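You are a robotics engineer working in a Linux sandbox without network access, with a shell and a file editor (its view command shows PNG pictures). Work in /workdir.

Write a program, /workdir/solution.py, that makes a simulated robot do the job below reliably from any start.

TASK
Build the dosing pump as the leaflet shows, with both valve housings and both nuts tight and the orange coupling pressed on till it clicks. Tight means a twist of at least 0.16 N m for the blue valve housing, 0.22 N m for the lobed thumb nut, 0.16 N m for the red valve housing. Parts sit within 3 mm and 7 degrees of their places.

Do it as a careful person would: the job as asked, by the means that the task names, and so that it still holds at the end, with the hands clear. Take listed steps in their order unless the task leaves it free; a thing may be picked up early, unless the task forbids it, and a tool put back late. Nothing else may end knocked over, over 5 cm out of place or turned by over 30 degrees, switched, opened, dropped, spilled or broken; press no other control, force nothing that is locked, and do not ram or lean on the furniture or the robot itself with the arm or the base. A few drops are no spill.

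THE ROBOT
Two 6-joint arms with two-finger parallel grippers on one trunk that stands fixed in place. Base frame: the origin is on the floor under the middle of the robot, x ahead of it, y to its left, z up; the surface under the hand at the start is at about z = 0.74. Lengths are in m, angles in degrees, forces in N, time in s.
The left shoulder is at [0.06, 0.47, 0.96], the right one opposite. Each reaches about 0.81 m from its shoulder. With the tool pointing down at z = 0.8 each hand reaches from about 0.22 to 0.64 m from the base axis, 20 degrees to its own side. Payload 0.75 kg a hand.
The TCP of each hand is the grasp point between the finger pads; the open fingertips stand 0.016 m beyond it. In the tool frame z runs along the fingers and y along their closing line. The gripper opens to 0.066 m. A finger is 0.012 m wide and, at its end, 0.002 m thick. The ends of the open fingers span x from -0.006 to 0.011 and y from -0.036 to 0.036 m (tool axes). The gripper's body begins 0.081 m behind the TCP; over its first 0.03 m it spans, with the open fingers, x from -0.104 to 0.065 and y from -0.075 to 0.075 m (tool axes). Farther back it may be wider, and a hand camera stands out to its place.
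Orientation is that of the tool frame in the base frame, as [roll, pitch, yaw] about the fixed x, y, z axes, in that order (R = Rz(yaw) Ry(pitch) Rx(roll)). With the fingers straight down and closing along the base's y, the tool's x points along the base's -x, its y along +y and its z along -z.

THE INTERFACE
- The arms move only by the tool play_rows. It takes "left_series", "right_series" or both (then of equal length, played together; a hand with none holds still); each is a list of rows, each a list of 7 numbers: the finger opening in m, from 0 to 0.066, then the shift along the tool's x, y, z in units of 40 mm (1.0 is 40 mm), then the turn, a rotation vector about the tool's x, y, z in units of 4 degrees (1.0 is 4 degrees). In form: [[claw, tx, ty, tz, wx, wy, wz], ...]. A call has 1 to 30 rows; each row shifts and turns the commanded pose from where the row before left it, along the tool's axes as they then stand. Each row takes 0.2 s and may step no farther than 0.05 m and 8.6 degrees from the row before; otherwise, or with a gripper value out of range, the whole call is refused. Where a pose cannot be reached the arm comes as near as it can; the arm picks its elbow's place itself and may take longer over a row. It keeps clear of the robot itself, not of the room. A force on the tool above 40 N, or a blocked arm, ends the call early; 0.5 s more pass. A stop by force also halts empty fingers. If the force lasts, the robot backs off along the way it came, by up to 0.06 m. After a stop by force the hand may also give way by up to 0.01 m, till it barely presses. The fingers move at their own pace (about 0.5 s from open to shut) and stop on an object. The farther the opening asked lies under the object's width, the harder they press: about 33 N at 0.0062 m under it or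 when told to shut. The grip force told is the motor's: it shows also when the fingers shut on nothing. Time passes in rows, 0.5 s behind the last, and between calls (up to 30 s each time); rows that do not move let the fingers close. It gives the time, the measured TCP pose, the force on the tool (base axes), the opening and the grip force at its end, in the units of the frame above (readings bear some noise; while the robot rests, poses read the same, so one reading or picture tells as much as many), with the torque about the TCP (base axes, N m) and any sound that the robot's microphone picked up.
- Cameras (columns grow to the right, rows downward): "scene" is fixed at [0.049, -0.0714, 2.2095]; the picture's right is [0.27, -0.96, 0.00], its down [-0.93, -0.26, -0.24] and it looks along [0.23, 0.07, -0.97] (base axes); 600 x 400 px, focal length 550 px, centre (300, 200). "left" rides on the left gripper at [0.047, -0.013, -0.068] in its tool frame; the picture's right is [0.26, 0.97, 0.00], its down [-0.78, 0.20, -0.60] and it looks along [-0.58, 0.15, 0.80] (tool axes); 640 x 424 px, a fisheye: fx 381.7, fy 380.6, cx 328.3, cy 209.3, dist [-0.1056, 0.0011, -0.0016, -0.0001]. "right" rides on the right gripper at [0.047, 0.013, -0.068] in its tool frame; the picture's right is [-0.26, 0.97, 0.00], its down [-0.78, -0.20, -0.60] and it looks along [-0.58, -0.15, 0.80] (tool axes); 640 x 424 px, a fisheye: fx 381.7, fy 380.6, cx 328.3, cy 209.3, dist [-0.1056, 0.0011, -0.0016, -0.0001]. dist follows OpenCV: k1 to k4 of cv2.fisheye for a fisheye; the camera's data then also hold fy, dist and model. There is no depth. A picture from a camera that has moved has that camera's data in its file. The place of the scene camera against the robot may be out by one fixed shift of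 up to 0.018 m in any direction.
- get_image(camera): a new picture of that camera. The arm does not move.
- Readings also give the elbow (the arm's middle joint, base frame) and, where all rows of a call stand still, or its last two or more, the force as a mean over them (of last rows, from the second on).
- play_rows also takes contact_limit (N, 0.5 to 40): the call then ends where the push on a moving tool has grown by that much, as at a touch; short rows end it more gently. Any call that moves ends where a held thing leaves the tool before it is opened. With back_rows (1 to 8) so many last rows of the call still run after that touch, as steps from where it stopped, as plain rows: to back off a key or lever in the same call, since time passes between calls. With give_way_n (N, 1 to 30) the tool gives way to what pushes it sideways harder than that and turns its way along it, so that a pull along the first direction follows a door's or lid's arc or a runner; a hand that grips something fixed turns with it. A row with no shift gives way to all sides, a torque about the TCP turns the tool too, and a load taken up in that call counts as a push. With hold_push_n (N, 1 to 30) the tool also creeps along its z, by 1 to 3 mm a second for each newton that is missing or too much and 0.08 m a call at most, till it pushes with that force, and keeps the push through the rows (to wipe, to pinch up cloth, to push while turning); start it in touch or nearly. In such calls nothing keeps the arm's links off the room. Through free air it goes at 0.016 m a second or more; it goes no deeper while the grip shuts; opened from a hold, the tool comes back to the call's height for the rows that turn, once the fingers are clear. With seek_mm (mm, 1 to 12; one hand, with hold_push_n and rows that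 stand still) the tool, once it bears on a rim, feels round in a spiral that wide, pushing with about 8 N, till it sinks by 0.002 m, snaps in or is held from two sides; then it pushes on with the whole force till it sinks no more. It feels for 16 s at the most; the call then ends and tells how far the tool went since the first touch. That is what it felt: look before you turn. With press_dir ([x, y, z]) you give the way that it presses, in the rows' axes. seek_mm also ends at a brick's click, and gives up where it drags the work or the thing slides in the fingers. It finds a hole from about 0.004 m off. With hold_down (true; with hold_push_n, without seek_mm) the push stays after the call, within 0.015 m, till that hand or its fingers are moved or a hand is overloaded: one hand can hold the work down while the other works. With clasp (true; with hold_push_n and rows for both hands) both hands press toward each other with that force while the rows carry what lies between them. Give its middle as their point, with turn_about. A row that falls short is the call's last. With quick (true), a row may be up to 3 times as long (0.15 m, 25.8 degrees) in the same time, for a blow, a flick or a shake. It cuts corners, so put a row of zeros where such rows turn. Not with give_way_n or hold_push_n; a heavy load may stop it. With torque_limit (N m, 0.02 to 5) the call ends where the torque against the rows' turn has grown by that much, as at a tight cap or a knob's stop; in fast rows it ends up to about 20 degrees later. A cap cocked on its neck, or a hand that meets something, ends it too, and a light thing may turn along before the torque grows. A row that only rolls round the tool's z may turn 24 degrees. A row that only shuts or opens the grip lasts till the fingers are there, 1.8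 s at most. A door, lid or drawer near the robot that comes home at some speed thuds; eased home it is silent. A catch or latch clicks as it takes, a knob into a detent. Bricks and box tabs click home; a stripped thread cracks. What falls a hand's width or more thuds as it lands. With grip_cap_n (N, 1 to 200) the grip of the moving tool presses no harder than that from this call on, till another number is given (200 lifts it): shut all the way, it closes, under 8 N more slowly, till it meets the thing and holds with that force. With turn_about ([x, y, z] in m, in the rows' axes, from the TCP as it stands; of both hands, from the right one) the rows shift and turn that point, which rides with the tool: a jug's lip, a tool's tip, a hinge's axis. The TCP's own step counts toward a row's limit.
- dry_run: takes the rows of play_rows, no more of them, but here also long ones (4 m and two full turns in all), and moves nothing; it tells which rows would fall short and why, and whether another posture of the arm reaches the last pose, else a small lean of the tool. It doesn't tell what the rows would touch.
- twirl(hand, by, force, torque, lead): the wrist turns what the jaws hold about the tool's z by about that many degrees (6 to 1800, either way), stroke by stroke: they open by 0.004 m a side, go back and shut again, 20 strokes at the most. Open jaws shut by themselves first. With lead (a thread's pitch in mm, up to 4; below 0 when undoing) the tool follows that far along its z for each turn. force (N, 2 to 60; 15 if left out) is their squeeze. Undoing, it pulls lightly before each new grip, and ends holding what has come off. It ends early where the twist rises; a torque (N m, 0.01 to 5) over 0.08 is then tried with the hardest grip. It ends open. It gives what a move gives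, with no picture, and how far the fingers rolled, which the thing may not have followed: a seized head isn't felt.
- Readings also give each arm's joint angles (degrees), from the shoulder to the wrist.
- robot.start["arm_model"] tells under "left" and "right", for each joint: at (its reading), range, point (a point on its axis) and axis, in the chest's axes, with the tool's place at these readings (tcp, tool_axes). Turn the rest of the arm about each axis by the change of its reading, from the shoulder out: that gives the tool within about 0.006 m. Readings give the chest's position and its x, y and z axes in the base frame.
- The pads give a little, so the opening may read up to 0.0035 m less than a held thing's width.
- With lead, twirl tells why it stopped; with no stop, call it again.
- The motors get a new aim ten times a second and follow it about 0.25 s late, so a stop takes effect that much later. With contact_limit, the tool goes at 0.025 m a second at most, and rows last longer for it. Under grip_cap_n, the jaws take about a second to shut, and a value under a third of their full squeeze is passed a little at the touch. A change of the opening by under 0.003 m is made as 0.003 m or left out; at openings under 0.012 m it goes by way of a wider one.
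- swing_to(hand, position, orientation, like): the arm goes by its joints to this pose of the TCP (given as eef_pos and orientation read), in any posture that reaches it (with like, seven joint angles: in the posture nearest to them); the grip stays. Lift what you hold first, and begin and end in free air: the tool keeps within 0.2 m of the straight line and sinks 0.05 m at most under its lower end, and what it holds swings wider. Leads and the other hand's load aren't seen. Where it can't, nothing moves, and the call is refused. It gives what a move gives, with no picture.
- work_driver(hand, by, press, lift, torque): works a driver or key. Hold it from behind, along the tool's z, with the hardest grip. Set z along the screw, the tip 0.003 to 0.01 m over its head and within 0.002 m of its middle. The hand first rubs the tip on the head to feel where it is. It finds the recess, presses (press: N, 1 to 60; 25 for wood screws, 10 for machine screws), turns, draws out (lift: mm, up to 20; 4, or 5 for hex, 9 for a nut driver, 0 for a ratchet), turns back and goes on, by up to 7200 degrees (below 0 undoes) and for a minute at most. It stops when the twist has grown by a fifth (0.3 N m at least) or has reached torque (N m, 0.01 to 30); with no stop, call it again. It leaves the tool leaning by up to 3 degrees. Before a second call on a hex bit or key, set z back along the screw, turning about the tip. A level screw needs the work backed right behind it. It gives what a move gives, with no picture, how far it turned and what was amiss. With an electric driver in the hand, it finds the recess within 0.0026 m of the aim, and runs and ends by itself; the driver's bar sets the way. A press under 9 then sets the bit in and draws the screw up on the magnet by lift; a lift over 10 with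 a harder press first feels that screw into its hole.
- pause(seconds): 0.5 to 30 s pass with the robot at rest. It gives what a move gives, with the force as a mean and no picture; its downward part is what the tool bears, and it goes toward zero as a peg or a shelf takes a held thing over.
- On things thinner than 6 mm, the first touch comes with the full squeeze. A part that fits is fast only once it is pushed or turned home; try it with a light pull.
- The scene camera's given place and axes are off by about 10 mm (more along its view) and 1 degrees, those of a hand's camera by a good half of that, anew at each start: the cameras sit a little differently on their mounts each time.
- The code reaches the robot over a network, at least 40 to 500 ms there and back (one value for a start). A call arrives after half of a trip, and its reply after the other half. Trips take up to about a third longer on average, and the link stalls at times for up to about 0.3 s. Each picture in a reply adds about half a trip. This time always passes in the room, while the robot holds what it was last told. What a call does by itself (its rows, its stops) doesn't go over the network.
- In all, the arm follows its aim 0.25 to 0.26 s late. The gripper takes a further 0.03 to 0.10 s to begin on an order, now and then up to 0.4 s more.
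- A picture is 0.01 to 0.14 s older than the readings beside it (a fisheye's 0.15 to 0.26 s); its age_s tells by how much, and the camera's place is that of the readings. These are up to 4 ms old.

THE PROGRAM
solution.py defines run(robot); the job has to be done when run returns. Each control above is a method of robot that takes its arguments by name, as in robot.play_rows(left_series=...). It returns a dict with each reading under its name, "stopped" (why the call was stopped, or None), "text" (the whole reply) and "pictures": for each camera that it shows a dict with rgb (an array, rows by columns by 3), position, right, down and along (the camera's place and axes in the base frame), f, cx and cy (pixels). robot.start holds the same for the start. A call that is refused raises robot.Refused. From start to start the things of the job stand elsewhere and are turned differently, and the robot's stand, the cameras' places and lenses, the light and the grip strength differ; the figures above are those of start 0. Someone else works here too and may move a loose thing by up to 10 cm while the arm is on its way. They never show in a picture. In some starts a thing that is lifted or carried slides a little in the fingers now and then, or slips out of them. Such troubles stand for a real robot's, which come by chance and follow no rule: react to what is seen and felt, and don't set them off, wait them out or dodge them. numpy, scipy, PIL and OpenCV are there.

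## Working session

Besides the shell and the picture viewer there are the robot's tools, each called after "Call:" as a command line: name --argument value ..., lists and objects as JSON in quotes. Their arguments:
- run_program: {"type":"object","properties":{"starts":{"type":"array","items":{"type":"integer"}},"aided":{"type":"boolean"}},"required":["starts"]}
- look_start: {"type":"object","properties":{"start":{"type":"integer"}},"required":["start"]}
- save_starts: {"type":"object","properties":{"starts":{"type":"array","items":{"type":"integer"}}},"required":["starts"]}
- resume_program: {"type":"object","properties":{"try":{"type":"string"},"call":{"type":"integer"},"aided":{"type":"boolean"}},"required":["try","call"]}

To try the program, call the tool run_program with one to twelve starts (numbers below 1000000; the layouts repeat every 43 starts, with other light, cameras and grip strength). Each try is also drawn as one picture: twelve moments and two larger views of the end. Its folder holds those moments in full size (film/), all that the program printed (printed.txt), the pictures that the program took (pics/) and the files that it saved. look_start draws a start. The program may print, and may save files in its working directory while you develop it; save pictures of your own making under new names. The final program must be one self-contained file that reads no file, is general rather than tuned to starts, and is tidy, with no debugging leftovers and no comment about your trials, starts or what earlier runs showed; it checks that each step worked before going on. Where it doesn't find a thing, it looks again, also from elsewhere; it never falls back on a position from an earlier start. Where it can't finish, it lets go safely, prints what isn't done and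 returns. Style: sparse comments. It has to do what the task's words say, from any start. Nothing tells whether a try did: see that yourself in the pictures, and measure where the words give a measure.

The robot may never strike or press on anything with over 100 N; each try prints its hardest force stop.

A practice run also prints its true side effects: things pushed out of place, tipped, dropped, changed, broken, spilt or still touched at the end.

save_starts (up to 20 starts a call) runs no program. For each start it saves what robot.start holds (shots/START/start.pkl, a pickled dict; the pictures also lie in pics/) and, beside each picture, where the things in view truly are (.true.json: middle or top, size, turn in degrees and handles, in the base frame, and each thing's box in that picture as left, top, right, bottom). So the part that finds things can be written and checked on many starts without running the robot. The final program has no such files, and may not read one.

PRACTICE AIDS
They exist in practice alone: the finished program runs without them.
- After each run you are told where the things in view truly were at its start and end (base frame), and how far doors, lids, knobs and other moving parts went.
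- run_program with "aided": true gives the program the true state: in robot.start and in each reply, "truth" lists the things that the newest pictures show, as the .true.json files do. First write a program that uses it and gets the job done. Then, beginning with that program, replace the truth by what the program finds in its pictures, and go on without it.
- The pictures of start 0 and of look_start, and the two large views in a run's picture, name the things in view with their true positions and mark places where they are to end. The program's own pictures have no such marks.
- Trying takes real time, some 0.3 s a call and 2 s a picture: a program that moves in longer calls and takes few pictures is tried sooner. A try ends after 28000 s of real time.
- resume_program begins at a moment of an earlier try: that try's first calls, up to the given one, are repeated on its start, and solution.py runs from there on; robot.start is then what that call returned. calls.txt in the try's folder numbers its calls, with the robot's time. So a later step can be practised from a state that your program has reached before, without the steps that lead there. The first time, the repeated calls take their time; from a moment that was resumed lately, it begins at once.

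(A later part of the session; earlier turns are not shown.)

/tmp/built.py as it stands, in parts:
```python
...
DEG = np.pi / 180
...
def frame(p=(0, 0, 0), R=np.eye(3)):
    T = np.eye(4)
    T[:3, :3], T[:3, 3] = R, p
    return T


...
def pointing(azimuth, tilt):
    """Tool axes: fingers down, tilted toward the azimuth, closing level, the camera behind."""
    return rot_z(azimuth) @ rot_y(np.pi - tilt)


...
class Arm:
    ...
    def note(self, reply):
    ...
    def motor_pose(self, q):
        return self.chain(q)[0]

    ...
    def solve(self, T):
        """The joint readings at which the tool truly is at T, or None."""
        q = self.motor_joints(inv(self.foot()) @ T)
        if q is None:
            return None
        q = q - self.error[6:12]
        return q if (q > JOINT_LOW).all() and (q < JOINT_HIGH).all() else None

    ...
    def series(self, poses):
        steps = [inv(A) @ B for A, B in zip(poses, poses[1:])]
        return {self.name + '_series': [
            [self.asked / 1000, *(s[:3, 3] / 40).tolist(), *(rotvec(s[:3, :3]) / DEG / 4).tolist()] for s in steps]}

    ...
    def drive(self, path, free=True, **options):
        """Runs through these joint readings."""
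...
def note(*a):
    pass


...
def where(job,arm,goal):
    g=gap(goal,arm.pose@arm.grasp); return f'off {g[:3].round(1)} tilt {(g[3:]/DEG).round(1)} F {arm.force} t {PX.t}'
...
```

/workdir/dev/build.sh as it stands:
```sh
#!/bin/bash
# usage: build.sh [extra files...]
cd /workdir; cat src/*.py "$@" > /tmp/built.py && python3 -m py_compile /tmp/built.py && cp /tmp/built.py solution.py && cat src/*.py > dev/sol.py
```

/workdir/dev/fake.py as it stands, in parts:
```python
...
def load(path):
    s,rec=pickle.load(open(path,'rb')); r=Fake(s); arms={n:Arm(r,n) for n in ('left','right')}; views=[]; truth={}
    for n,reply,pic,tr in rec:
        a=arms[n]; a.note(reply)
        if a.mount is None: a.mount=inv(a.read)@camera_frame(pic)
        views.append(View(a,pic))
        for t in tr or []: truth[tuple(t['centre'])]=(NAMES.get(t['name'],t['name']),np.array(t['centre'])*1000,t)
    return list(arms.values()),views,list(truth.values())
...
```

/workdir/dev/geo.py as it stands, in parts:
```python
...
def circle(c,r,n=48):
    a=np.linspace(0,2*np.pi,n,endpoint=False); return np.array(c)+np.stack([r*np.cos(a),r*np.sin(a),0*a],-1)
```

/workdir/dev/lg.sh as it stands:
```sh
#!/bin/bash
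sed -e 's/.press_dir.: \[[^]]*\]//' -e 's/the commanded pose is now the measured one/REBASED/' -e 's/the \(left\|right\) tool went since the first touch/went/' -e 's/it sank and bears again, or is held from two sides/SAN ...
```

```bash
cd /workdir; ls runs | tail -30; dev/lg.sh 025_start0 230 | head -230
```

```text
007_start1
007_start10
007_start11
007_start2
007_start3
007_start4
007_start5
007_start6
007_start7
007_start8
007_start9
008_start0
008_start1
009_start0
010_start0
011_start0
012_start0
013_start0
014_start0
015_start0
016_start0
017_start0
018_start0
019_start0
020_start0
021_start0
022_start0
023_start0
024_start0
025_start0
 765 MOVE seal left cost 13.0 [-60.  43.] at [597.  79. 744.] to [428. -53. 767.]
 770   look seal support 0.51 patch 0.83 [0.1 0.5]
 774   approach 5 [-0.6  0.8 -1.6 -0.   0.3  0.2]
 775   look seal support 0.47 patch 0.80 [ 0.4 -0.6]
 779   approach 5 [ 0.1 -0.5  0.5  0.2 -0.3 -0.4]
 781   shut 42.8 0.1 support 0.55 [1.7 0.1] [ 9.8  0.8 19. ]
 784   hold 42.8 support 0.15 -> 0.15 [-0.2 -0.1 -0.3] [ 0.   0.6 -0. ]
 787   hold 42.8 support 0.29 -> 0.29 [ 0.1 -0.2  0.1] [ 0. -0. -0.]
 787   base support 0.77 n 845 [-1.1  0.4  0.5] yaw -1.0
 800   approach False 14 off [ 1.3 -1.5 26.4] tilt [-0.3 -0.1  0.1] F [ 0.9 -2.1  0.7] t 1210.4
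 804   approach True 5 off [ 0.1 -0.5  1.3] tilt [ 0.1 -0.1  0.2] F [-3.7  8.9  2.1] t 1214.7
 805   hold 42.8 support 0.17 -> 0.35 [-1.9  0.2 -3.2] [ 0.  5. -0.]
 809   base support 0.81 n 776 [-0.1 -0.4  0.5] yaw -1.0
 809   gauge seal support 0.25 [ 0.1  0.2 -1.8] z 25.2
 809 CHECKPOINT seal t 1219.2
 809 MOVE barrel left cost 6.9 [84. 22.] at [356. 391. 777.] to [426. -53. 776.]
 812   look barrel support 0.56 patch 0.22 [-0.7 -0.2]
 816   approach 5 [ 0.2 -0.4 -0.9  0.2  0.3  0.1]
 817   look barrel support 0.48 patch 0.14 [0.  0.3]
 817   approach 1 [ 0.2 -0.2 -0.9  0.2  0.3  0.1]
 819   shut 42.0 15.3 support 0.58 [-1.   0.8] [ 4.8  0.1 11.5]
 822   hold 42.0 support 0.54 -> 0.54 [ 0.4  0.1 -0.2] [-0.   0.3  0. ]
 826   hold 42.0 support 0.73 -> 0.73 [ 0.3  0.4 -0.5] [-0.1  0.2  0. ]
 826   base support 0.63 n 560 [ 0.6  0.5 -1. ] yaw -1.6
 840   approach False 15 off [ 1.2 -0.2  9.4] tilt [-0.  -0.1  0.1] F [-1.3  0.8 -0.2] t 1260.5
 841   press off [ 2.8 -3.6  7.6] tilt [-1.  -0.5  0.3] F [ 0.9 -2.9  3.9] t 1262.3
 842     >> {'hold_push_n': 4, , 'seek_mm': 3} went: [-0.0007, 0.0017, -0.0137] | stop3: SANK; REBASED
 842   seek off [ 1.9 -2.8 -6.1] tilt [-1.4 -0.2 -0.1] F [-4.8  6.2 -0.7] t 1267.7
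 843   hold 42.0 support 0.43 -> 0.72 [ 3.2 -0.2 -1.8] [ 0.   3.1 -0. ]
 847   base support 0.62 n 499 [ 0.5 -0.2 -0. ] yaw -2.0
 847   gauge barrel support 0.48 [-0.3 -0.1 -2.8] z 31.7
 847 CHECKPOINT barrel t 1272.7
 847 MOVE piston right cost 3.8 [36. 22.] at [569. -74. 806.] to [427. -53. 782.]
 852   look piston support 0.86 patch 0.07 [-0.   0.5]
 857   approach 6 [-1.   0.5 -0.5  0.1 -0.1  0.3]
 858   look piston support 0.64 patch -0.02 [-0.  -0.3]
 863   approach 6 [ 0.2  0.8 -0.6  0.6 -0.4 -0.1]
 865   shut 11.1 33.0 support 0.62 [0.5 1.1] [ 5.  -0.  13.2]
 867   hold 11.1 support 0.71 -> 0.71 [-0.4  0.1 -0.1] [ 0.  -0.2 -0. ]
 870   hold 11.1 support 0.75 -> 0.75 [ 0.1 -0.  -0.5] [ 0.1  0.2 -0. ]
 870   base support 0.65 n 88 [ 0.1 -0.8 -0.1] yaw -0.9
 884   approach False 15 off [ 1.4  0.3 72.5] tilt [ 0.4 -0.4  0. ] F [ 0.1 -0.5 -2.4] t 1318.2
 885   press off [ 4.8  8.6 60. ] tilt [ 2.2 -1.6  0.1] F [2.  1.  8.3] t 1321.4
 886   press off [ 5.5  9.3 60. ] tilt [ 2.4 -1.7  0.1] F [ 2.1  0.4 10.2] t 1324.7
 887     >> {'hold_push_n': 4, , 'seek_mm': 3} went: [0.0006, 0.0001, -0.001]
 887   seek off [ 5.8  9.4 58.8] tilt [ 2.4 -1.6 -0.8] F [-3.  -2.6  4.3] t 1341.7
 888   press off [ 5.9  9.6 58.8] tilt [ 2.4 -1.5  0.2] F [-4.3 -4.2  4.4] t 1344.9
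 889     >> {'hold_push_n': 4, , 'seek_mm': 3} went: [-0.0001, 0.0011, -0.0026]
 889   seek off [ 6.8 10.4 56.4] tilt [ 2.3 -2.   1. ] F [ 2.9  1.3 10.1] t 1362.5
 890   press off [ 2.   5.9 55.9] tilt [ 1.6 -1.1  0.3] F [-1.2 -2.   0.3] t 1365.8
 893   hold 11.1 support 0.58 -> 0.58 [-2.1  0.5  0.1] [-0.2 -1.   0.1]
 893   base support 0.75 n 130 [0.1 0.3 0.2] yaw -0.8
 903   approach True 11 off [ 0.1 -0.7 69.4] tilt [ 0.5 -0.5 -0. ] F [ 0.9  0.7 -0.8] t 1379.0
 904   press off [ 0.5  1.4 62.4] tilt [ 1.  -0.7  0. ] F [ 0.  -0.3  4.1] t 1382.2
 905   press off [-0.8  0.2 56.8] tilt [ 0.6 -0.4  0. ] F [-2.  -3.5  0.5] t 1385.5
 906   press off [ 0.5  2.3 55.8] tilt [ 1.1 -0.8  0.1] F [-0.5 -1.7  5. ] t 1388.8
 907     >> {'hold_push_n': 4, , 'seek_mm': 3} went: [-0.0018, -0.0043, -0.0572] | stop3: SANK; REBASED
 907   seek off [-3.7 -3.1 -1.1] tilt [0.5 0.3 0.3] F [2.  1.6 0.4] t 1399.4
 908   hold 11.1 support 0.77 -> 0.77 [ 0.6 -0.  -0.5] [ 0.   0.4 -0. ]
 913   base support 0.74 n 283 [-0.6 -0.6  0.1] yaw -1.3
 913   gauge piston support 0.67 [-0.3  0.3  1.1] z 43.1
 913 CHECKPOINT piston t 1405.0
 913 MOVE gland right cost 5.6 [24.  8.] at [ 463. -277.  757.] to [427. -54. 842.]
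 916   look gland support 0.68 patch 0.94 [-0.1  0.3]
 920   approach 5 [ 0.7 -0.5  0.4 -0.   0.  -0.1]
 921   look gland support 0.56 patch 0.93 [0.5 0.4]
 924   approach 4 [ 0.1  0.5  1.9 -0.2  0.3  0. ]
 926   shut 22.5 22.9 support 0.64 [-0.4  0.5] [ 3.6  0.3 10.3]
 929   hold 22.5 support 0.58 -> 0.58 [ 0.  -0.  -0.1] [ 0. -0. -0.]
 932   hold 22.5 support 0.57 -> 0.57 [ 0.   0.  -0.2] [-0.   0.2 -0. ]
 932   base support 0.94 n 235 [ 0.2 -0.6 -0.3] yaw -1.3
 935   approach True 4 off [-0.  -0.3 72.2] tilt [-0.2 -0.   0.2] F [6.5 6.8 1.8] t 1430.5
 936   press off [ 1.6  0.9 50.2] tilt [ 0.5 -0.7 -0. ] F [2.9 2.8 1.3] t 1433.7
 937   press off [ 2.1  1.9 34. ] tilt [ 0.9 -1.1  0. ] F [0.  0.6 2.6] t 1436.9
 938   press off [ 2.1  2.  18. ] tilt [ 0.8 -0.9  0.1] F [1.2 0.5 4.2] t 1440.2
 939   press off [ 2.   2.2 10.3] tilt [ 0.9 -1.1  0. ] F [ 0.9 -0.3  3. ] t 1442.4
 940   press off [2.2 2.7 9.5] tilt [ 1.  -1.1  0. ] F [ 1.3 -0.5  5.5] t 1444.2
 941     >> {'hold_push_n': 4, , 'seek_mm': 3} went: [-0.0003, 0.0007, -0.0161] | stop3: SANK; REBASED
 941   seek off [ 1.8  3.2 -7. ] tilt [ 1.  -1.   0.1] F [3.8 3.6 6.6] t 1449.5
 942   hold 22.5 support 0.51 -> 0.51 [-0.  -0.3 -0.2] [ 0.   0.1 -0. ]
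 946   base support 0.93 n 419 [-0.3  0.5  0. ] yaw -1.2
 946   gauge gland support 0.68 [-0.1  0.3 -4.8] z 96.7
 946 CHECKPOINT gland t 1454.2
 946 MOVE yoke right cost 5.1 [44.03 -8.  ] at [ 283. -445.  745.] to [427. -54. 857.]
 949   look yoke support 0.82 patch 0.80 [0.6 0.6]
 953   approach 5 [ 1.3  0.1  0.1 -0.2 -0.1 -0. ]
 954   look yoke support 0.64 patch 0.77 [-0.1  0.4]
 959   approach 6 [-0.6  0.7  0.7 -0.3  0.3 -0.1]
 961   shut 41.4 33.1 support 0.66 [-0.8  0.8] [ 3.5  0.1 18. ]
 964   hold 41.4 support 0.84 -> 0.84 [ 0.3  0.2 -0.5] [ 0.  -0.1  0.1]
 967   hold 41.4 support 0.84 -> 0.84 [ 0.3 -0.1 -0.1] [ 0.  -0.2  0. ]
 967   base support 0.00 n 0 [0. 0. 0.] yaw -1.2
 974   approach True 8 off [ 1.3 -0.3 57.8] tilt [-1.   0.8  0.1] F [ 6.7  6.1 -1.2] t 1489.6
 981   approach True 8 off [ 0.4 -0.2 34.5] tilt [-0.6  0.3  0.2] F [3.7 4.  0.6] t 1497.2
 982   press off [ 1.2  0.9 18. ] tilt [-0.  -0.6 -0. ] F [ 1.5 -0.1  1.4] t 1500.4
 983   press off [ 1.2  0.9 15.5] tilt [-0.  -0.6 -0. ] F [-1.7 -4.4  2.6] t 1502.8
 984     >> {'hold_push_n': 4, , 'seek_mm': 3} went: [-0.0002, 0.0, -0.0215] | stop3: SANK; REBASED
 984   seek off [ 1.1  0.8 -5.8] tilt [-1.2  0.4  0.1] F [2.5 1.7 6.3] t 1509.2
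 985   hold 41.4 support 0.84 -> 0.84 [ 0.1  0.  -0.1] [ 0.   0.1 -0. ]
 989   base support 0.92 n 176 [ 0.7 -2.   0. ] yaw -1.2
 989   gauge yoke support 0.79 [-0.5  0.1 -5.2] z 111.8
 989 CHECKPOINT yoke t 1513.6
 989 MOVE spacer right cost 5.5 [36.  0.] at [ 264. -234.  746.] to [ 427. -104.  867.]
 992   look spacer support 0.78 patch 0.89 [0.5 0.4]
 996   approach 5 [-0.4  0.2 -0.8 -0.3  0.3  0.1]
 997   look spacer support 0.50 patch 0.87 [0.1 0.3]
 997   approach 1 [-0.3  0.5 -0.8 -0.3  0.3  0.1]
 999   shut 18.9 18.9 support 0.52 [-0.4  0.4] [ 5.4  0.2 18.8]
1002   hold 18.9 support 0.54 -> 0.73 [ 0.3  0.2 -1.1] [ 0.  -2.3  0. ]
1005   hold 18.9 support 0.80 -> 0.80 [ 0.1 -0.  -0.1] [-0.   0.2  0. ]
1005   base support 0.94 n 363 [-0.1  2.4 -0.1] yaw -1.1
1011   approach True 7 off [ 0.5  0.1 25.1] tilt [-0.1 -0.   0. ] F [-2.  -2.9  0.3] t 1542.2
1012   press off [ 1.2  1.2 20.3] tilt [-0.  -0.2  0.1] F [-3.  -1.4  0.1] t 1545.1
1013   press off [ 1.4  1.1 19.3] tilt [-0.2 -0.3  0.1] F [-3.4 -3.8 -1. ] t 1547.5
1014     >> {'hold_push_n': 4, , 'seek_mm': 3} went: [-0.0004, -0.0013, -0.0054] | stop3: SANK; REBASED
1014   seek off [ 1.  -0.4 13.9] tilt [-1.   0.5 -0.2] F [1.7 1.  7.7] t 1555.8
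1015   press off [ 0.9 -0.4 14. ] tilt [-0.9  0.5 -0.2] F [1.9 2.8 5.7] t 1557.8
1016     >> {'hold_push_n': 4, , 'seek_mm': 3} went: [-0.0002, -0.0002, -0.0212] | stop3: SANK; REBASED
1016   seek off [ 1.1 -0.1 -7.3] tilt [-0.2 -0.7 -0.6] F [2.8 3.5 3.6] t 1573.8
1017   hold 18.7 support 0.62 -> 0.62 [-0.1 -0.1 -0. ] [ 0.   0.4 -0. ]
1021   base support 0.63 n 332 [ 0.2 -0.2  0. ] yaw -1.2
1021   gauge spacer support 0.71 [-0.8 -0.  -4.7] z 122.3
1021 MOVE spacer right cost 5.8 [24. 15.] at [ 583. -178.  746.] to [429.  -6. 867.]
1024   look spacer support 0.73 patch 0.92 [0.3 0.1]
1028   approach 5 [ 0.2  0.4 -0.5 -0.1  0.3 -0.1]
1029   look spacer support 0.62 patch 0.93 [0.4 0.4]
1032   approach 4 [-0.7 -0.4 -0.6 -0.5  0.8 -0.1]
1034   shut 18.9 19.8 support 0.46 [-0.9  1.9] [ 7.4  0.3 18.9]
1037   hold 18.9 support 0.42 -> 0.69 [ 0.   0.1 -0.9] [ 0.  -1.6 -0. ]
1040   hold 18.9 support 0.71 -> 0.71 [ 0.1 -0.  -0.1] [-0.   0.4 -0. ]
1040   base support 0.70 n 194 [-4.5 -3.4 -0.1] yaw -2.4
1053   approach True 14 off [ 0.7  0.2 25.3] tilt [ 0.  -0.  -0.2] F [ 0.6 -0.9 -1.2] t 1614.8
1054   press off [ 3.   2.7 16.2] tilt [ 1.  -0.9 -0.2] F [2.3 1.1 2.7] t 1617.6
1055   press off [3.8 3.  5.2] tilt [ 1.3 -1.1 -0.2] F [-0.4 -2.3  5.3] t 1619.8
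1056   press off [3.9 2.9 5.1] tilt [ 1.3 -1.1 -0.2] F [-3.2 -5.7  5.5] t 1621.4
1057     >> {'hold_push_n': 4, , 'seek_mm': 3} went: [0.001, -0.0002, -0.0032]
1057   seek off [ 4.8  3.1 -9.5] tilt [ 2.3 -1.2  1.1] F [-2.2  4.   4.4] t 1640.3
1058   hold 18.7 support 0.46 -> 0.74 [0.6 0.1 0. ] [0.  4.1 0. ]
1062   base support 0.67 n 205 [2.  2.6 0.1] yaw -2.6
1062   gauge spacer support 0.71 [ 0.5 -0.4 -4.1] z 122.9
1062 CHECKPOINT spacer t 1645.2
1062 MOVE nut right cost 3.4 [385.88   0.  ] at [ 333. -256.  752.] to [ 423. -103.  883.]
1065   look nut support 0.63 patch 0.86 [0.5 0.8]
1069   approach 5 [ 0.1 -0.8 -0.5 -0.3  0.1 -0. ]
1070   look nut support 0.62 patch 0.83 [0.1 0.2]
1070   approach 1 [ 0.3 -0.5 -0.5 -0.3  0.1 -0. ]
1072   shut 32.8 22.7 support 0.58 [-1.   1.3] [-0.1  0.3 11.5]
1075   hold 32.8 support 0.55 -> 0.55 [ 0.3 -0.  -0.1] [-0.   0.1  0. ]
1078   hold 32.8 support 0.66 -> 0.66 [ 0.2  0.1 -0.1] [-0.  -0.1  0. ]
1078   base support 0.62 n 496 [1.6 0.7 0.1] yaw -1.7
1089   approach True 12 off [ 0.7 -0.3  7.3] tilt [ 0.3 -0.3 -0.2] F [ 2.1  1.5 -0.4] t 1677.3
1090   press off [2.5 2.8 5.9] tilt [ 1.  -0.9  0.1] F [3.9 2.3 1.8] t 1678.9
1091     >> {'hold_push_n': 4, , 'seek_mm': 3} went: [-0.0009, -0.0029, -0.0021] | stop3: SANK; REBASED
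1091   seek off [2.7 0.1 3.2] tilt [ 1.6 -2.1  0.6] F [-1.5  0.   5.3] t 1691.0
1092   press off [2.6 0.  3.2] tilt [ 1.6 -2.1  0.6] F [-0.2  0.1  3.1] t 1692.6
1093     >> {'hold_push_n': 4, , 'seek_mm': 3} went: [0.0011, -0.0022, 0.0016]
1093   seek off [ 3.9 -2.4  4.5] tilt [ 0.9 -3.1  0.5] F [-5.4 -6.4  1.3] t 1710.0
1094   press off [ 2.2 -0.4  3.7] tilt [ 1.  -2.9  0.7] F [-3.2 -3.4 11.4] t 1711.6
1097   hold 32.5 support 0.31 -> 0.31 [ 0.1 -0.   0.4] [ 0.  0. -0.]
1097   base support 0.65 n 346 [1.  0.1 0.1] yaw -1.2
1111   approach False 15 off [-0.4 -0.5  7.1] tilt [ 1.5 -1.6  0. ] F [-1.8 -2.2  0.4] t 1729.2
1112   press off [0.8 0.1 3.9] tilt [ 1.6 -1.8 -0. ] F [ 0.1 -1.2 14.8] t 1730.8
1113   press off [ 0.5 -0.2  4.1] tilt [ 1.6 -1.7 -0. ] F [-1.9 -3.1 -3.4] t 1732.4
1114     >> {'hold_push_n': 4, , 'seek_mm': 3} went: [-0.0006, 0.0104, 0.0021]
1114   seek off [ 0.6 10.6  5.8] tilt [ 1.4 -1.9 -0.2] F [ 0.3 -0.3 10.1] t 1746.2
1115   press off [ 0.3 10.5  5.9] tilt [ 1.4 -1.8 -0.2] F [-3.3 -3.7  1.2] t 1747.8
1116     >> {'hold_push_n': 4, , 'seek_mm': 3} went: [0.0003, 0.0023, -0.011] | stop3: SANK; REBASED
1116   seek off [ 0.8 13.  -5. ] tilt [ 1.4 -1.8 -0.3] F [5.3 3.8 7.6] t 1753.8
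1117   hold 32.5 support 0.30 -> 0.30 [ 0.5 -0.1  1.1] [-0.   0.1  0. ]
1118   stroke -94 [-0.6 -0.7  7.9] [ 0.03 -0.04  0.  ] 32.5
1119     >> {} heard: thud
1121   strokes right 0.0 [165.09 -74.91]
1124   base support 0.64 n 241 [-1.7  0.5 -0.2] yaw -0.5
1124   gauge nut support 0.11 [0.5 0.4 3.7] z 146.7
1129   approach 6 [-0.4 -0.3 -2.2 -0.5  0.8  0.1]
1132   stroke 120 [ 7.   6.2 -0.1] [-0.08  0.03 -0.02] 0.0
1135   base support 0.54 n 198 [-0.1  0.3  0.1] yaw -0.6
1135   gauge nut support 0.14 [ 0.1  0.4 -1.1] z 141.9
1139   approach 5 [-0.  -1.1 -0.6 -0.5  0.5  0.4]
1142   stroke 121 [2.7 2.1 1.7] [-0.06  0.1  -0.01] 0.0
1145   base support 0.56 n 263 [ 0.3  0.3 -0. ] yaw -0.5
1145   gauge nut support 0.13 [0.  0.2 3.2] z 146.2
1147   approach 3 [ 0.   1.   0.3  0.   0.  -0.2]
1150   stroke 120 [-2.1 -2.4  0.3] [ 0.07 -0.01 -0.01] 0.0
1153   base support 0.56 n 260 [ 0.1 -0.5 -0. ] yaw -0.5
1153   gauge nut support 0.13 [-0.2  0.1  3.6] z 146.6
1156   approach 4 [-1.2 -0.7 -1.1 -0.2  0.1 -0.1]
1159   stroke 120 [-2.2 -4.   0.2] [0.02 0.09 0.03] 0.0
1163   base support 0.54 n 158 [-0.   0.6 -0.1] yaw -0.6
1163   gauge nut support 0.18 [-0.1 -0.2  3.4] z 146.4
1165   approach 3 [ 0.9  0.9  1.1  0.2 -0.7 -0. ]
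1168   stroke 120 [-3.1 -2.7 -1.2] [ 0.06 -0.09  0.03] 0.0
1172   base support 0.56 n 267 [-0.2 -0.1  0.1] yaw -0.6
1172   gauge nut support 0.17 [-0.1 -0.   2.5] z 145.5
1175   approach 4 [-0.5  0.5  1.8  0.4 -0.2  0.1]
1178   stroke 120 [ 2.5  1.8 -1.5] [-0.17  0.12 -0.05] 0.0
1182   base support 0.60 n 255 [ 0.1 -0.2  0. ] yaw -0.6
1182   gauge nut support 0.15 [-0.3  0.3  5.1] z 148.1
1186   approach 5 [-0.9  0.4  1.5  0.5 -0.2  0.2]
1189   stroke 120 [-1.5 -0.3  0. ] [0.06 0.05 0.01] 0.0
1193   base support 0.59 n 260 [ 0.1  0.1 -0. ] yaw -0.6
1193   gauge nut support 0.16 [ 0.3  0.4 -2.1] z 140.9
1196   approach 4 [ 0.5  0.5  1.7  1.  -0.9 -0.1]
1199   stroke 120 [-1.4 -1.2 -3. ] [ 0.13 -0.11  0.05] 0.0
1202   base support 0.59 n 287 [-0.  -0.3  0. ] yaw -0.6
1202   gauge nut support 0.10 [0.4 0.7 1.3] z 144.3
1202   approach 1 [-0.5  1.  -0.3  1.3 -0.8  0.4]
1205   stroke 120 [-4.4 -6.  -1.2] [ 0.11 -0.11  0.01] 0.0
1209   base support 0.58 n 279 [ 0.   0.3 -0. ] yaw -0.6
1209   gauge nut support 0.13 [0.1 0.6 1.2] z 144.2
1209   approach 1 [-0.3  0.8 -0.8  1.4 -1.1  0. ]
1212   stroke 120 [-5.2 -7.2 -1.9] [ 0.09 -0.04  0.01] 0.0
1216   base support 0.67 n 303 [ 0.1  0.1 -0. ] yaw -0.6
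1216   gauge nut support 0.13 [ 0.1  0.7 -1.3] z 141.7
1219   approach 4 [-0.6 -0.7  1.1  1.  -0.7 -0.4]
1222   stroke 119 [-5.2 -5.4 -0.5] [0.   0.05 0.02] 0.0
1226   base support 0.55 n 263 [-0.2 -0.1 -0. ] yaw -0.6
1226   gauge nut support 0.10 [-0.2 -0.   6.5] z 149.5
1229   approach 4 [ 0.6  0.   1.2  1.  -0.9 -0.2]
1232   stroke 120 [-2.1 -1.7 -3.5] [ 0.11 -0.09  0.03] 0.0
1235   base support 0.68 n 293 [ 0.2 -0.5 -0. ] yaw -0.7
1235   gauge nut support 0.12 [ 0.3 -0.1 -3. ] z 140.0
1237   approach 3 [ 0.8 -0.5 -1.7  1.1 -0.9 -0.6]
1240   stroke 119 [ 2.3  0.7 -2.5] [-0.01 -0.01 -0.05] 0.0
1244   base support 0.70 n 294 [-0.   0.4  0. ] yaw -0.6
1244   gauge nut support 0.10 [-0.1  0.2  6.3] z 149.4
1246   approach 3 [ 0.9 -1.1 -1.8  0.8 -0.5 -0.3]
1249   stroke 120 [ 0.5  1.3 -2.5] [-0.03 -0.03  0.  ] 0.0
1253   base support 0.73 n 295 [ 0.1 -0.  -0. ] yaw -0.7
1253   gauge nut support 0.14 [-0.3  0.1  4.6] z 147.6
```

View /workdir/start0/pics/000_scene.png

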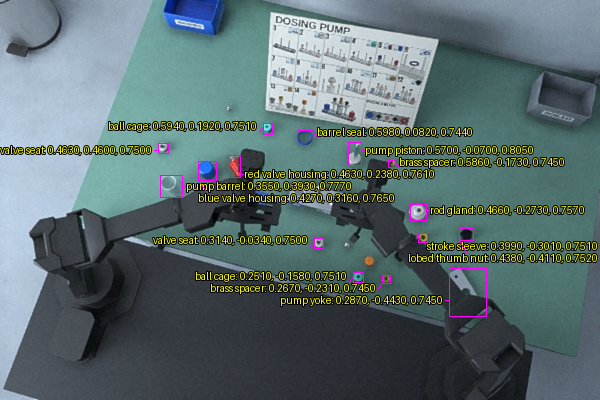

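```bash
cd /workdir; ls runs/025_start0 | head -20; ls runs/025_start0 | wc -l; sed -n 868,886p runs/025_start0/calls.txt | cut -c1-400; cat dev/fake.py; du -sh runs; df -h /workdir | tail -1; nproc
```

```text
calls.txt
ck_barrel.pkl
ck_gland.pkl
ck_piston.pkl
ck_seal.pkl
ck_spacer.pkl
ck_yoke.pkl
film
film.png
log.txt
o_0781_shut.jpg
o_0787_seal.jpg
o_0805_in.jpg
o_0809_done.jpg
o_0819_shut.jpg
o_0826_barrel.jpg
o_0843_in.jpg
o_0847_done.jpg
o_0865_shut.jpg
o_0870_piston.jpg
136
868 1300.6 s dry_run
869 1303.2 s play_rows
870 1303.5 s get_image
871 1304.8 s play_rows
872 1305.8 s play_rows
873 1306.8 s play_rows
874 1307.8 s play_rows
875 1308.8 s play_rows
876 1309.8 s play_rows
877 1310.8 s play_rows
878 1311.9 s play_rows
879 1312.9 s play_rows
880 1314.1 s play_rows
881 1315.1 s play_rows
882 1316.1 s play_rows
883 1317.2 s play_rows
884 1318.2 s play_rows
885 1321.4 s play_rows
886 1324.7 s play_rows
import sys,pickle,time; sys.path.insert(0,'/workdir/dev')
from sol import *
np.set_printoptions(precision=2,suppress=True,linewidth=200)
class Fake:
    def __init__(s,start): s.start=start
NAMES={'valve seat':'seat','valve ball':'ball','ball cage':'cage','brass spacer':'spacer','barrel seal':'seal','pump barrel':'barrel','pump piston':'piston','rod gland':'gland','pump yoke':'yoke','stroke sleeve':'sleeve','blue valve housing':'blue','red valve housing':'red','lobed thumb nut':'nut'}
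def load(path):
    s,rec=pickle.load(open(path,'rb')); r=Fake(s); arms={n:Arm(r,n) for n in ('left','right')}; views=[]; truth={}
    for n,reply,pic,tr in rec:
        a=arms[n]; a.note(reply)
        if a.mount is None: a.mount=inv(a.read)@camera_frame(pic)
        views.append(View(a,pic))
        for t in tr or []: truth[tuple(t['centre'])]=(NAMES.get(t['name'],t['name']),np.array(t['centre'])*1000,t)
    return list(arms.values()),views,list(truth.values())
def draw(view,bodies,up=1,box=None,hid=False):
    im=view.rgb.copy()
    if hid: im[view.hidden]=im[view.hidden]//2+np.uint8([60,0,60])
    o=np.zeros(2)
    if box is not None: im=im[box[1]:box[3],box[0]:box[2]]; o=np.array(box[:2])
    im=cv2.resize(im,None,fx=up,fy=up,interpolation=cv2.INTER_CUBIC)
    for b in bodies:
        P,_=b.shape.outline(apply(inv(b.pose),view.eye),3*view.scale(b.middle)); P=apply(b.pose,P); P=P[view.shows(P,[x for x in bodies if x is not b])]
        for u in (view.project(P)-o+0.5)*up-0.5: cv2.circle(im,tuple(np.int32(np.round(u))),1 if up>1 else 0,(255,0,255),-1)
    return im
def save(ims,cols,path='/tmp/a.png',flip=True,scale=1):
    h=max(i.shape[0] for i in ims); w=max(i.shape[1] for i in ims); W=np.zeros((h*((len(ims)+cols-1)//cols),w*cols,3),np.uint8)
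    for k,i in enumerate(ims): W[k//cols*h:k//cols*h+i.shape[0],k%cols*w:k%cols*w+i.shape[1]]=i[::-1,::-1] if flip else i
    cv2.imwrite(path,cv2.resize(W,None,fx=scale,fy=scale,interpolation=cv2.INTER_AREA)[...,::-1])
972M	runs
/dev/vda        252G  2.4G   79G   3% /
2
```

```bash
cd /workdir; cat dev/exp3.py; cat dev/exp4.py; ls runs/01[0-3]_start0 | head -60
```

```text
import pickle
def run(robot):
    arms=[Arm(robot,n) for n in ('left','right')]
    err,f=pickle.load(open('/tmp/cal0.pkl','rb')); bodies=[Body(k,p) for k,p in f]
    for a,e in zip(arms,err): a.error=e; a.calibrated=True; a.drive([a.home()])
    ground=pickle.load(open('/tmp/ground0.pkl','rb')); room=Room(ground,bodies); log=open('log.txt','w'); rec=[]
    B=[b for b in bodies if b.kind=='base'][0]
    T=[(k,apply(b.pose,min(b.shape.height/2,30)*UP)) for k,b in {b.kind:b for b in bodies}.items() if k not in('base','yoke','ball')]
    T+=[(n,apply(B.pose,p)) for n,p in (('portL',(0,105,35)),('portR',(0,-105,35)),('boss',(0,0,35)),('rodL',(0,49,140)),('rodR',(0,-49,140)))]
    T+=[('ptop',apply(b.pose,(0,0,120))) for b in bodies if b.kind=='piston']
    pts=hand_points(66)
    for a in arms[1:]:
        for name,p in T:
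            if (p[1]>-20)!=(a.side>0): continue
            for tilts in ((45,38,30),(0,10))[:1+name.startswith('port')]:
                best=None
                for tilt in tilts:
                    for az in range(-75,120,15):
                        for d in (20,35,55):
                            R=pointing(az*DEG,tilt*DEG); dirn=R@unit(np.array([-47,0,80.])); G=frame(p-R@[0,0,12]-d*dirn,R)
                            if a.solve(G) is None or a.solve(shifted(G,30*UP)) is None or abs(a.solve(G)[3])>1.5: continue
                            c=room.clearance(shifted(G,-5*UP),pts)
                            if c>=8:
                                sc=c*0.5+tilt*(1 if tilts[0] else -1)-d*0.4-abs(a.solve(G)[3])*5
                                if best is None or sc>best[0]: best=(sc,G,tilt,az,d)
                if best is None: print(name,'none',file=log); continue
                try: a.drive(room.route(a,shifted(best[1],20*UP),pts))
                except Trouble as e: print(name,e,file=log); continue
                a.trace=[]; ok=a.approach(best[1]); print(name,best[2:],ok,len(a.trace),*[t[:3] for t in a.trace],a.trace[-1][3:],file=log,flush=True)
                im=robot.get_image(camera=a.name); rec.append(dict(h=a.name,r={k:v for k,v in a.reply.items() if k!='pictures'},pic=im['pictures'][a.name],name=name))
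        a.drive(room.route(a,a.true_at(a.home()),pts))
    pickle.dump(rec,open('log.pkl','wb'))
def down(arm): return (arm.pose[:3,:3].T@-UP).tolist()
def where(job,arm,goal):
    g=gap(goal,arm.pose@arm.grasp); return f'off {g[:3].round(1)} tilt {(g[3:]/DEG).round(1)} F {arm.force} t {PX.t}'
def bring(job,kind,pose,entry,dip=0,sweep=0):
    site=Site(pose,entry,job.room(),sweep,dip); best=[]
    for b in job.loose:
        if b.kind==kind: best+=[(m.cost,b,m) for m in moves(job.arms,b,job.room(b),site)[:1]]
    c,b,m=min(best,key=lambda x:x[0]); arm=m.arm
    note('MOVE',kind,arm.name,'cost %.1f'%c,np.array(m.way)/DEG,'at',b.middle.round())
    job.pick(b,arm,m.way)
    job.go(arm,shifted(m.goal,(entry+18)*UP)@inv(arm.grasp))
    view=job.check_hold(arm); base=Body('base',job.base.pose)
    s=fit([view],base,np.array([1.5,1.5,.5,.002,.002,.005]),job.bodies[:-1],(6,3,2))[0]
    goal=base.pose@inv(job.base.pose)@m.goal
    note('  base support %.2f n %d'%(s.support(base.pose),len(s.P)),gap(m.goal,goal)[:3].round(1))
    cv2.imwrite(f'o_{PX.n}_{kind}.png',draw(view,job.bodies[:-1]+[base])[::-1,::-1,::-1])
    ok=arm.approach(shifted(goal,(entry+2.5)*UP)@inv(arm.grasp),arm.grasp[:3,3],0.45)
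    note('  approach',ok,len(arm.trace),where(job,arm,goal)); arm.trace=[]
    return b,arm,goal
def release(job,arm,b,goal):
    arm.grip(GRIPS[b.kind][0]+8); note('  opened',where(job,arm,goal)); arm.held=None
    job.loose.remove(b); b.pose=goal; job.fitted.append(b)
    job.rise(arm,30); view=arm.look(); p=Body(b.kind,b.pose)
    s=fit([view],p,np.array([.5,.5,5,.002,.002,.002]),job.around(b),(10,5,2.5))[0]
    note('  result support %.2f'%s.support(p.pose),gap(goal,p.pose)[:3].round(1))
    cv2.imwrite(f'o_{PX.n}_{b.kind}.png',draw(view,job.bodies)[::-1,::-1,::-1])
def draw(view,bodies):
    im=view.rgb.copy()
    for b in bodies:
        P,_=b.shape.outline(apply(inv(b.pose),view.eye),5*view.scale(b.middle)); P=apply(b.pose,P); P=P[view.shows(P,[x for x in bodies if x is not b])]
        for u in view.project(P): cv2.circle(im,tuple(np.int32(np.round(u))),0,(255,0,255),-1)
    return im
runs/010_start0:
calls.txt
film
film.png
pics
printed.txt
rec.pkl
solution.py

runs/011_start0:
calls.txt
film
film.png
log.pkl
log.txt
pics
printed.txt
solution.py

runs/012_start0:
calls.txt
film
film.png
pics
printed.txt
rec.pkl
solution.py

runs/013_start0:
calls.txt
film
film.png
log.pkl
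log.txt
pics
printed.txt
solution.py
```

```bash
cd /workdir; cat > dev/exp7.py <<'EOF'
def run(robot):
    import pickle
    arms=[Arm(robot,n) for n in ('left','right')]; rng=np.random.default_rng(1); rec=[]
    for T0 in ((430,130,900,0,10),(520,150,900,-20,25)):
        cmd=[]
        for a in arms:
            x,y,z,az,t=T0
            q=a.solve(frame((x,a.side*y,z),pointing(a.side*(az-40)*DEG,t*DEG))); a.drive([q],rest=2); cmd.append(a.joints+a.lag)
        def go(d,tag):
            kw={}
            for i,a in enumerate(arms):
                new=cmd[i]+d[i]; kw.update(a.series([a.motor_pose(cmd[i]),a.motor_pose(new)])); cmd[i]=new
            r=robot.play_rows(**kw)
            for a in arms: a.note(r)
            rec.append(dict(tag=tag,t=r['t'],cmd=np.array(cmd),q=np.array([a.joints for a in arms]),read=np.array([a.read for a in arms]),F=np.array([a.force for a in arms]),raw=[r[a.name+'_joint angles'] for a in arms]))
        size=np.array([0.12,0.35,0.2,0.25,0.25,0.25])*DEG
        for sign in (1,-1,-1,1):
            for k in range(7):
                go([sign*size]*2,'ramp')
            go([0*size]*2,'rest'); go([0*size]*2,'rest')
        dirs=np.ones((2,6))
        for k in range(50):
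            dirs*=np.where(rng.random((2,6))<0.25,-1,1)
            go(dirs*size*rng.random((2,6))*2*(k%5!=4),'rand')
        for i,a in enumerate(arms): a.lag=cmd[i]-a.joints
    pickle.dump(rec,open('rec.pkl','wb'))
EOF
dev/build.sh dev/exp7.py
```

```text
(no output)
```

Call:
run_program --starts '[0,44]'

```text
start 0: the program ran to its end; ended at 188 s after 176 calls; force stops 0; side effects: none; picture: runs/026_start0/film.png
truly, at the start (base frame, m): valve seat middle [0.314, -0.034, 0.75], turned -112.0 degrees; ball cage middle [0.251, -0.158, 0.751], turned 132.0 degrees; brass spacer middle [0.586, -0.173, 0.745], turned 118.0 degrees; valve seat middle [0.463, 0.46, 0.75], turned 104.0 degrees; valve ball middle [0.328, -0.109, 0.748], turned 100.0 degrees; ball cage middle [0.594, 0.192, 0.751], turned -46.0 degrees; brass spacer middle [0.267, -0.231, 0.745], turned -31.0 degrees; barrel seal middle [0.598, 0.082, 0.744], turned -136.0 degrees; pump barrel middle [0.355, 0.393, 0.777], turned -92.0 degrees; pump piston middle [0.57, -0.07, 0.805], turned 78.0 degrees; rod gland middle [0.466, -0.273, 0.757], turned 128.0 degrees; pump yoke middle [0.287, -0.443, 0.745], turned 44.0 degrees; stroke sleeve middle [0.399, -0.301, 0.751], turned 3.0 degrees; blue valve housing middle [0.427, 0.316, 0.765], turned 36.0 degrees; lobed thumb nut middle [0.438, -0.411, 0.752], turned 111.0 degrees; red valve housing middle [0.463, 0.238, 0.761], turned 49.0 degrees
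truly, at the end (base frame, m): valve seat middle [0.314, -0.034, 0.75], turned -112.0 degrees; valve ball middle [0.625, 0.316, 0.748], turned -26.0 degrees; ball cage middle [0.251, -0.158, 0.751], turned 132.0 degrees; brass spacer middle [0.586, -0.173, 0.745], turned 118.0 degrees; valve ball middle [0.328, -0.109, 0.748], turned 100.0 degrees; ball cage middle [0.594, 0.192, 0.751], turned -46.0 degrees; brass spacer middle [0.267, -0.231, 0.745], turned -31.0 degrees; barrel seal middle [0.598, 0.082, 0.744], turned -136.0 degrees; pump barrel middle [0.355, 0.393, 0.777], turned -92.0 degrees; pump piston middle [0.57, -0.07, 0.805], turned 78.0 degrees; rod gland middle [0.466, -0.273, 0.757], turned 128.0 degrees; pump yoke middle [0.287, -0.443, 0.745], turned 44.0 degrees; stroke sleeve middle [0.399, -0.301, 0.751], turned 3.0 degrees; blue valve housing middle [0.427, 0.316, 0.765], turned 36.0 degrees; lobed thumb nut middle [0.438, -0.411, 0.752], turned 111.0 degrees; red valve housing middle [0.463, 0.238, 0.761], turned 49.0 degrees

start 44: the program ran to its end; ended at 161 s after 176 calls; force stops 0; side effects: none; picture: runs/026_start44/film.png
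truly, at the start (base frame, m): valve seat middle [0.372, 0.05, 0.75], turned 124.0 degrees; valve ball middle [0.414, 0.029, 0.748], turned -39.0 degrees; ball cage middle [0.606, 0.263, 0.751], turned 167.0 degrees; brass spacer middle [0.645, -0.379, 0.745], turned 78.0 degrees; valve seat middle [0.573, 0.216, 0.75], turned -41.0 degrees; valve ball middle [0.457, -0.149, 0.748], turned 124.0 degrees; ball cage middle [0.436, 0.394, 0.751], turned -157.0 degrees; brass spacer middle [0.738, -0.239, 0.745], turned 10.0 degrees; barrel seal middle [0.417, 0.178, 0.744], turned -96.0 degrees; pump barrel middle [0.501, 0.431, 0.777], turned -26.0 degrees; pump piston middle [0.395, -0.085, 0.805], turned 70.0 degrees; rod gland middle [0.56, -0.319, 0.757], turned 170.0 degrees; pump yoke middle [0.384, -0.293, 0.745], turned 83.0 degrees; stroke sleeve middle [0.639, 0.056, 0.751], turned 72.0 degrees; blue valve housing middle [0.636, 0.366, 0.765], turned 16.0 degrees; lobed thumb nut middle [0.475, -0.314, 0.752], turned -163.0 degrees
truly, at the end (base frame, m): valve seat middle [0.372, 0.05, 0.75], turned 124.0 degrees; valve ball middle [0.414, 0.029, 0.748], turned -39.0 degrees; ball cage middle [0.606, 0.263, 0.751], turned 167.0 degrees; brass spacer middle [0.645, -0.379, 0.745], turned 78.0 degrees; valve seat middle [0.573, 0.216, 0.75], turned -41.0 degrees; valve ball middle [0.457, -0.149, 0.748], turned 124.0 degrees; ball cage middle [0.436, 0.394, 0.751], turned -157.0 degrees; brass spacer middle [0.738, -0.239, 0.745], turned 10.0 degrees; barrel seal middle [0.417, 0.178, 0.744], turned -96.0 degrees; pump barrel middle [0.501, 0.431, 0.777], turned -26.0 degrees; pump piston middle [0.395, -0.085, 0.805], turned 70.0 degrees; rod gland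 middle [0.56, -0.319, 0.757], turned 170.0 degrees; pump yoke middle [0.384, -0.293, 0.745], turned 83.0 degrees; stroke sleeve middle [0.639, 0.056, 0.751], turned 72.0 degrees; blue valve housing middle [0.636, 0.366, 0.765], turned 16.0 degrees; lobed thumb nut middle [0.475, -0.314, 0.752], turned -163.0 degrees
```

```bash
cd /workdir; cat > /tmp/p.py <<'EOF'
import pickle,numpy as np,cv2
D=np.pi/180
W=np.full((4*250,6*300,3),255,np.uint8)
row=0
for s in (0,44):
    rec=pickle.load(open(f'runs/026_start{s}/rec.pkl','rb'))
    cmd=np.array([r['cmd'] for r in rec])/D; q=np.array([r['q'] for r in rec])/D
    for part in (slice(0,86),slice(86,172)):
        a=1
        for j in range(6):
            c=cmd[part,a,j]; y=q[part,a,j]; e=c-y; e=e-(e.max()+e.min())/2
            x0=j*300; y0=row*250+125
            sc=80 if j==1 else 200
            for g in (-0.5,-0.25,0,0.25,0.5): cv2.line(W,(x0,int(y0-g*sc)),(x0+290,int(y0-g*sc)),(220,220,220))
            d=np.diff(c,prepend=c[0]); dq=np.diff(y,prepend=y[0])
            for k in range(1,len(c)):
                cv2.line(W,(x0+int((k-1)*3.3),int(y0-e[k-1]*sc)),(x0+int(k*3.3),int(y0-e[k]*sc)),(150,150,150))
                cv2.circle(W,(x0+int(k*3.3),int(y0-e[k]*sc)),2,(0,0,255) if dq[k]>0.06 else (255,0,0) if dq[k]<-0.06 else (0,0,0),-1)
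        row+=1
cv2.imwrite('/tmp/a.png',W)
rec=pickle.load(open(f'runs/026_start0/rec.pkl','rb'))
np.set_printoptions(precision=2,suppress=True,linewidth=200)
for r,p in zip(rec[1:36],rec): print(r['tag'],round(r['t']-p['t'],1),(r['cmd'][1]-p['cmd'][1])/D,(r['q'][1]-p['q'][1])/D,r['F'][1])
EOF
python3 /tmp/p.py
```

```text
ramp 1.2 [0.12 0.35 0.2  0.25 0.25 0.25] [ 0.05  0.16  0.63 -0.04 -0.1   0.47] [1.3 0.9 2.7]
ramp 1.0 [0.12 0.35 0.2  0.25 0.25 0.25] [0.   0.46 0.03 0.38 0.49 0.02] [ 0.  -0.6  2.2]
ramp 1.0 [0.12 0.35 0.2  0.25 0.25 0.25] [0.16 0.39 0.12 0.08 0.09 0.53] [0.6 0.4 2. ]
ramp 1.0 [0.12 0.35 0.2  0.25 0.25 0.25] [0.08 0.35 0.37 0.51 0.34 0.04] [-0.5 -0.5  2.2]
ramp 1.1 [0.12 0.35 0.2  0.25 0.25 0.25] [ 0.2   0.34  0.04 -0.01  0.21  0.61] [-1.  -0.6  1.7]
ramp 1.0 [0.12 0.35 0.2  0.25 0.25 0.25] [ 0.08  0.53  0.18  0.44  0.46 -0.02] [-1.6 -2.2 -0.3]
rest 1.0 [0. 0. 0. 0. 0. 0.] [ 0.02  0.06 -0.01  0.01  0.04  0.02] [-1.3 -1.3  1.2]
rest 1.0 [0. 0. 0. 0. 0. 0.] [-0.03  0.06 -0.08  0.    0.02 -0.03] [-1.1 -1.3  2. ]
ramp 1.1 [-0.12 -0.35 -0.2  -0.25 -0.25 -0.25] [ 0.01  0.03 -0.01 -0.   -0.02  0.01] [-0.1 -1.8  0.1]
ramp 1.0 [-0.12 -0.35 -0.2  -0.25 -0.25 -0.25] [ 0.   -0.05  0.11 -0.34 -0.43 -0.24] [-1.  -1.  -0.8]
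ramp 1.0 [-0.12 -0.35 -0.2  -0.25 -0.25 -0.25] [-0.11  0.01 -0.03 -0.12 -0.27 -0.16] [0.4 0.3 0.1]
ramp 1.1 [-0.12 -0.35 -0.2  -0.25 -0.25 -0.25] [-0.22  0.01 -0.15 -0.07 -0.15 -0.69] [-3.2 -1.3 -2.1]
ramp 1.0 [-0.12 -0.35 -0.2  -0.25 -0.25 -0.25] [ 0.02 -0.06  0.   -0.26 -0.33  0.15] [-1.5 -0.4 -2.1]
ramp 1.2 [-0.12 -0.35 -0.2  -0.25 -0.25 -0.25] [-0.13 -0.03 -0.23 -0.55 -0.21 -0.25] [-0.2 -0.6 -3.2]
ramp 1.2 [-0.12 -0.35 -0.2  -0.25 -0.25 -0.25] [-0.04 -0.05 -0.39 -0.22 -0.04 -0.23] [ 0.8  1.5 -3.1]
rest 1.0 [0. 0. 0. 0. 0. 0.] [-0.04 -0.04 -0.11  0.02 -0.06 -0.24] [ 1.7  2.3 -2.8]
rest 1.0 [0. 0. 0. 0. 0. 0.] [-0.01 -0.05 -0.02 -0.   -0.04 -0.01] [ 2.2  2.4 -2.5]
ramp 1.0 [-0.12 -0.35 -0.2  -0.25 -0.25 -0.25] [-0.09 -0.46  0.01 -0.37 -0.53  0.  ] [ 3.3  2.2 -2.7]
ramp 1.1 [-0.12 -0.35 -0.2  -0.25 -0.25 -0.25] [-0.08 -0.15 -0.12 -0.14 -0.12  0.09] [-0.5  0.8 -3.1]
ramp 1.2 [-0.12 -0.35 -0.2  -0.25 -0.25 -0.25] [-0.2  -0.37 -0.17 -0.12  0.03 -0.74] [ 0.5 -0.3 -3.3]
ramp 1.0 [-0.12 -0.35 -0.2  -0.25 -0.25 -0.25] [-0.08 -0.27 -0.39 -0.44 -0.13 -0.05] [ 0.6  1.1 -1.8]
ramp 1.0 [-0.12 -0.35 -0.2  -0.25 -0.25 -0.25] [-0.28 -0.28 -0.4   0.02 -0.43 -0.28] [-0.2  0.  -3.1]
ramp 1.0 [-0.12 -0.35 -0.2  -0.25 -0.25 -0.25] [-0.06 -0.69  0.02 -0.35 -0.54 -0.46] [ 2.8  2.6 -1.6]
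ramp 1.0 [-0.12 -0.35 -0.2  -0.25 -0.25 -0.25] [-0.07 -0.27 -0.09 -0.1   0.06 -0.01] [-0.4  0.4 -2.7]
rest 1.0 [0. 0. 0. 0. 0. 0.] [-0.02 -0.05 -0.    0.   -0.05 -0.02] [ 0.5  0.7 -1.4]
rest 1.0 [0. 0. 0. 0. 0. 0.] [-0.02 -0.04 -0.02  0.   -0.04 -0.02] [ 1.1  1.2 -1.6]
ramp 1.2 [0.12 0.35 0.2  0.25 0.25 0.25] [-0.02 -0.07  0.04 -0.09 -0.18 -0.06] [ 0.4 -0.9 -2.1]
ramp 1.0 [0.12 0.35 0.2  0.25 0.25 0.25] [-0.   -0.01 -0.04  0.08  0.25  0.14] [ 2.5  2.4 -1.7]
ramp 1.0 [0.12 0.35 0.2  0.25 0.25 0.25] [ 0.2  -0.03  0.05  0.07  0.1   0.64] [3.  2.2 0.5]
ramp 1.0 [0.12 0.35 0.2  0.25 0.25 0.25] [ 0.    0.05  0.33  0.65  0.11 -0.04] [1.7 1.7 0.3]
ramp 1.0 [0.12 0.35 0.2  0.25 0.25 0.25] [ 0.04 -0.04  0.18  0.34  0.35 -0.04] [ 1.  -0.1  0.3]
ramp 1.1 [0.12 0.35 0.2  0.25 0.25 0.25] [0.29 0.04 0.07 0.04 0.19 0.36] [0.3 0.  0.8]
ramp 1.0 [0.12 0.35 0.2  0.25 0.25 0.25] [0.08 0.12 0.12 0.04 0.26 0.46] [0.1 0.3 1.8]
rest 1.0 [0. 0. 0. 0. 0. 0.] [ 0.04  0.01  0.1  -0.   -0.    0.04] [0.8 1.2 1.8]
rest 1.0 [0. 0. 0. 0. 0. 0.] [0.01 0.02 0.03 0.   0.04 0.  ] [1.5 0.6 0.4]
```

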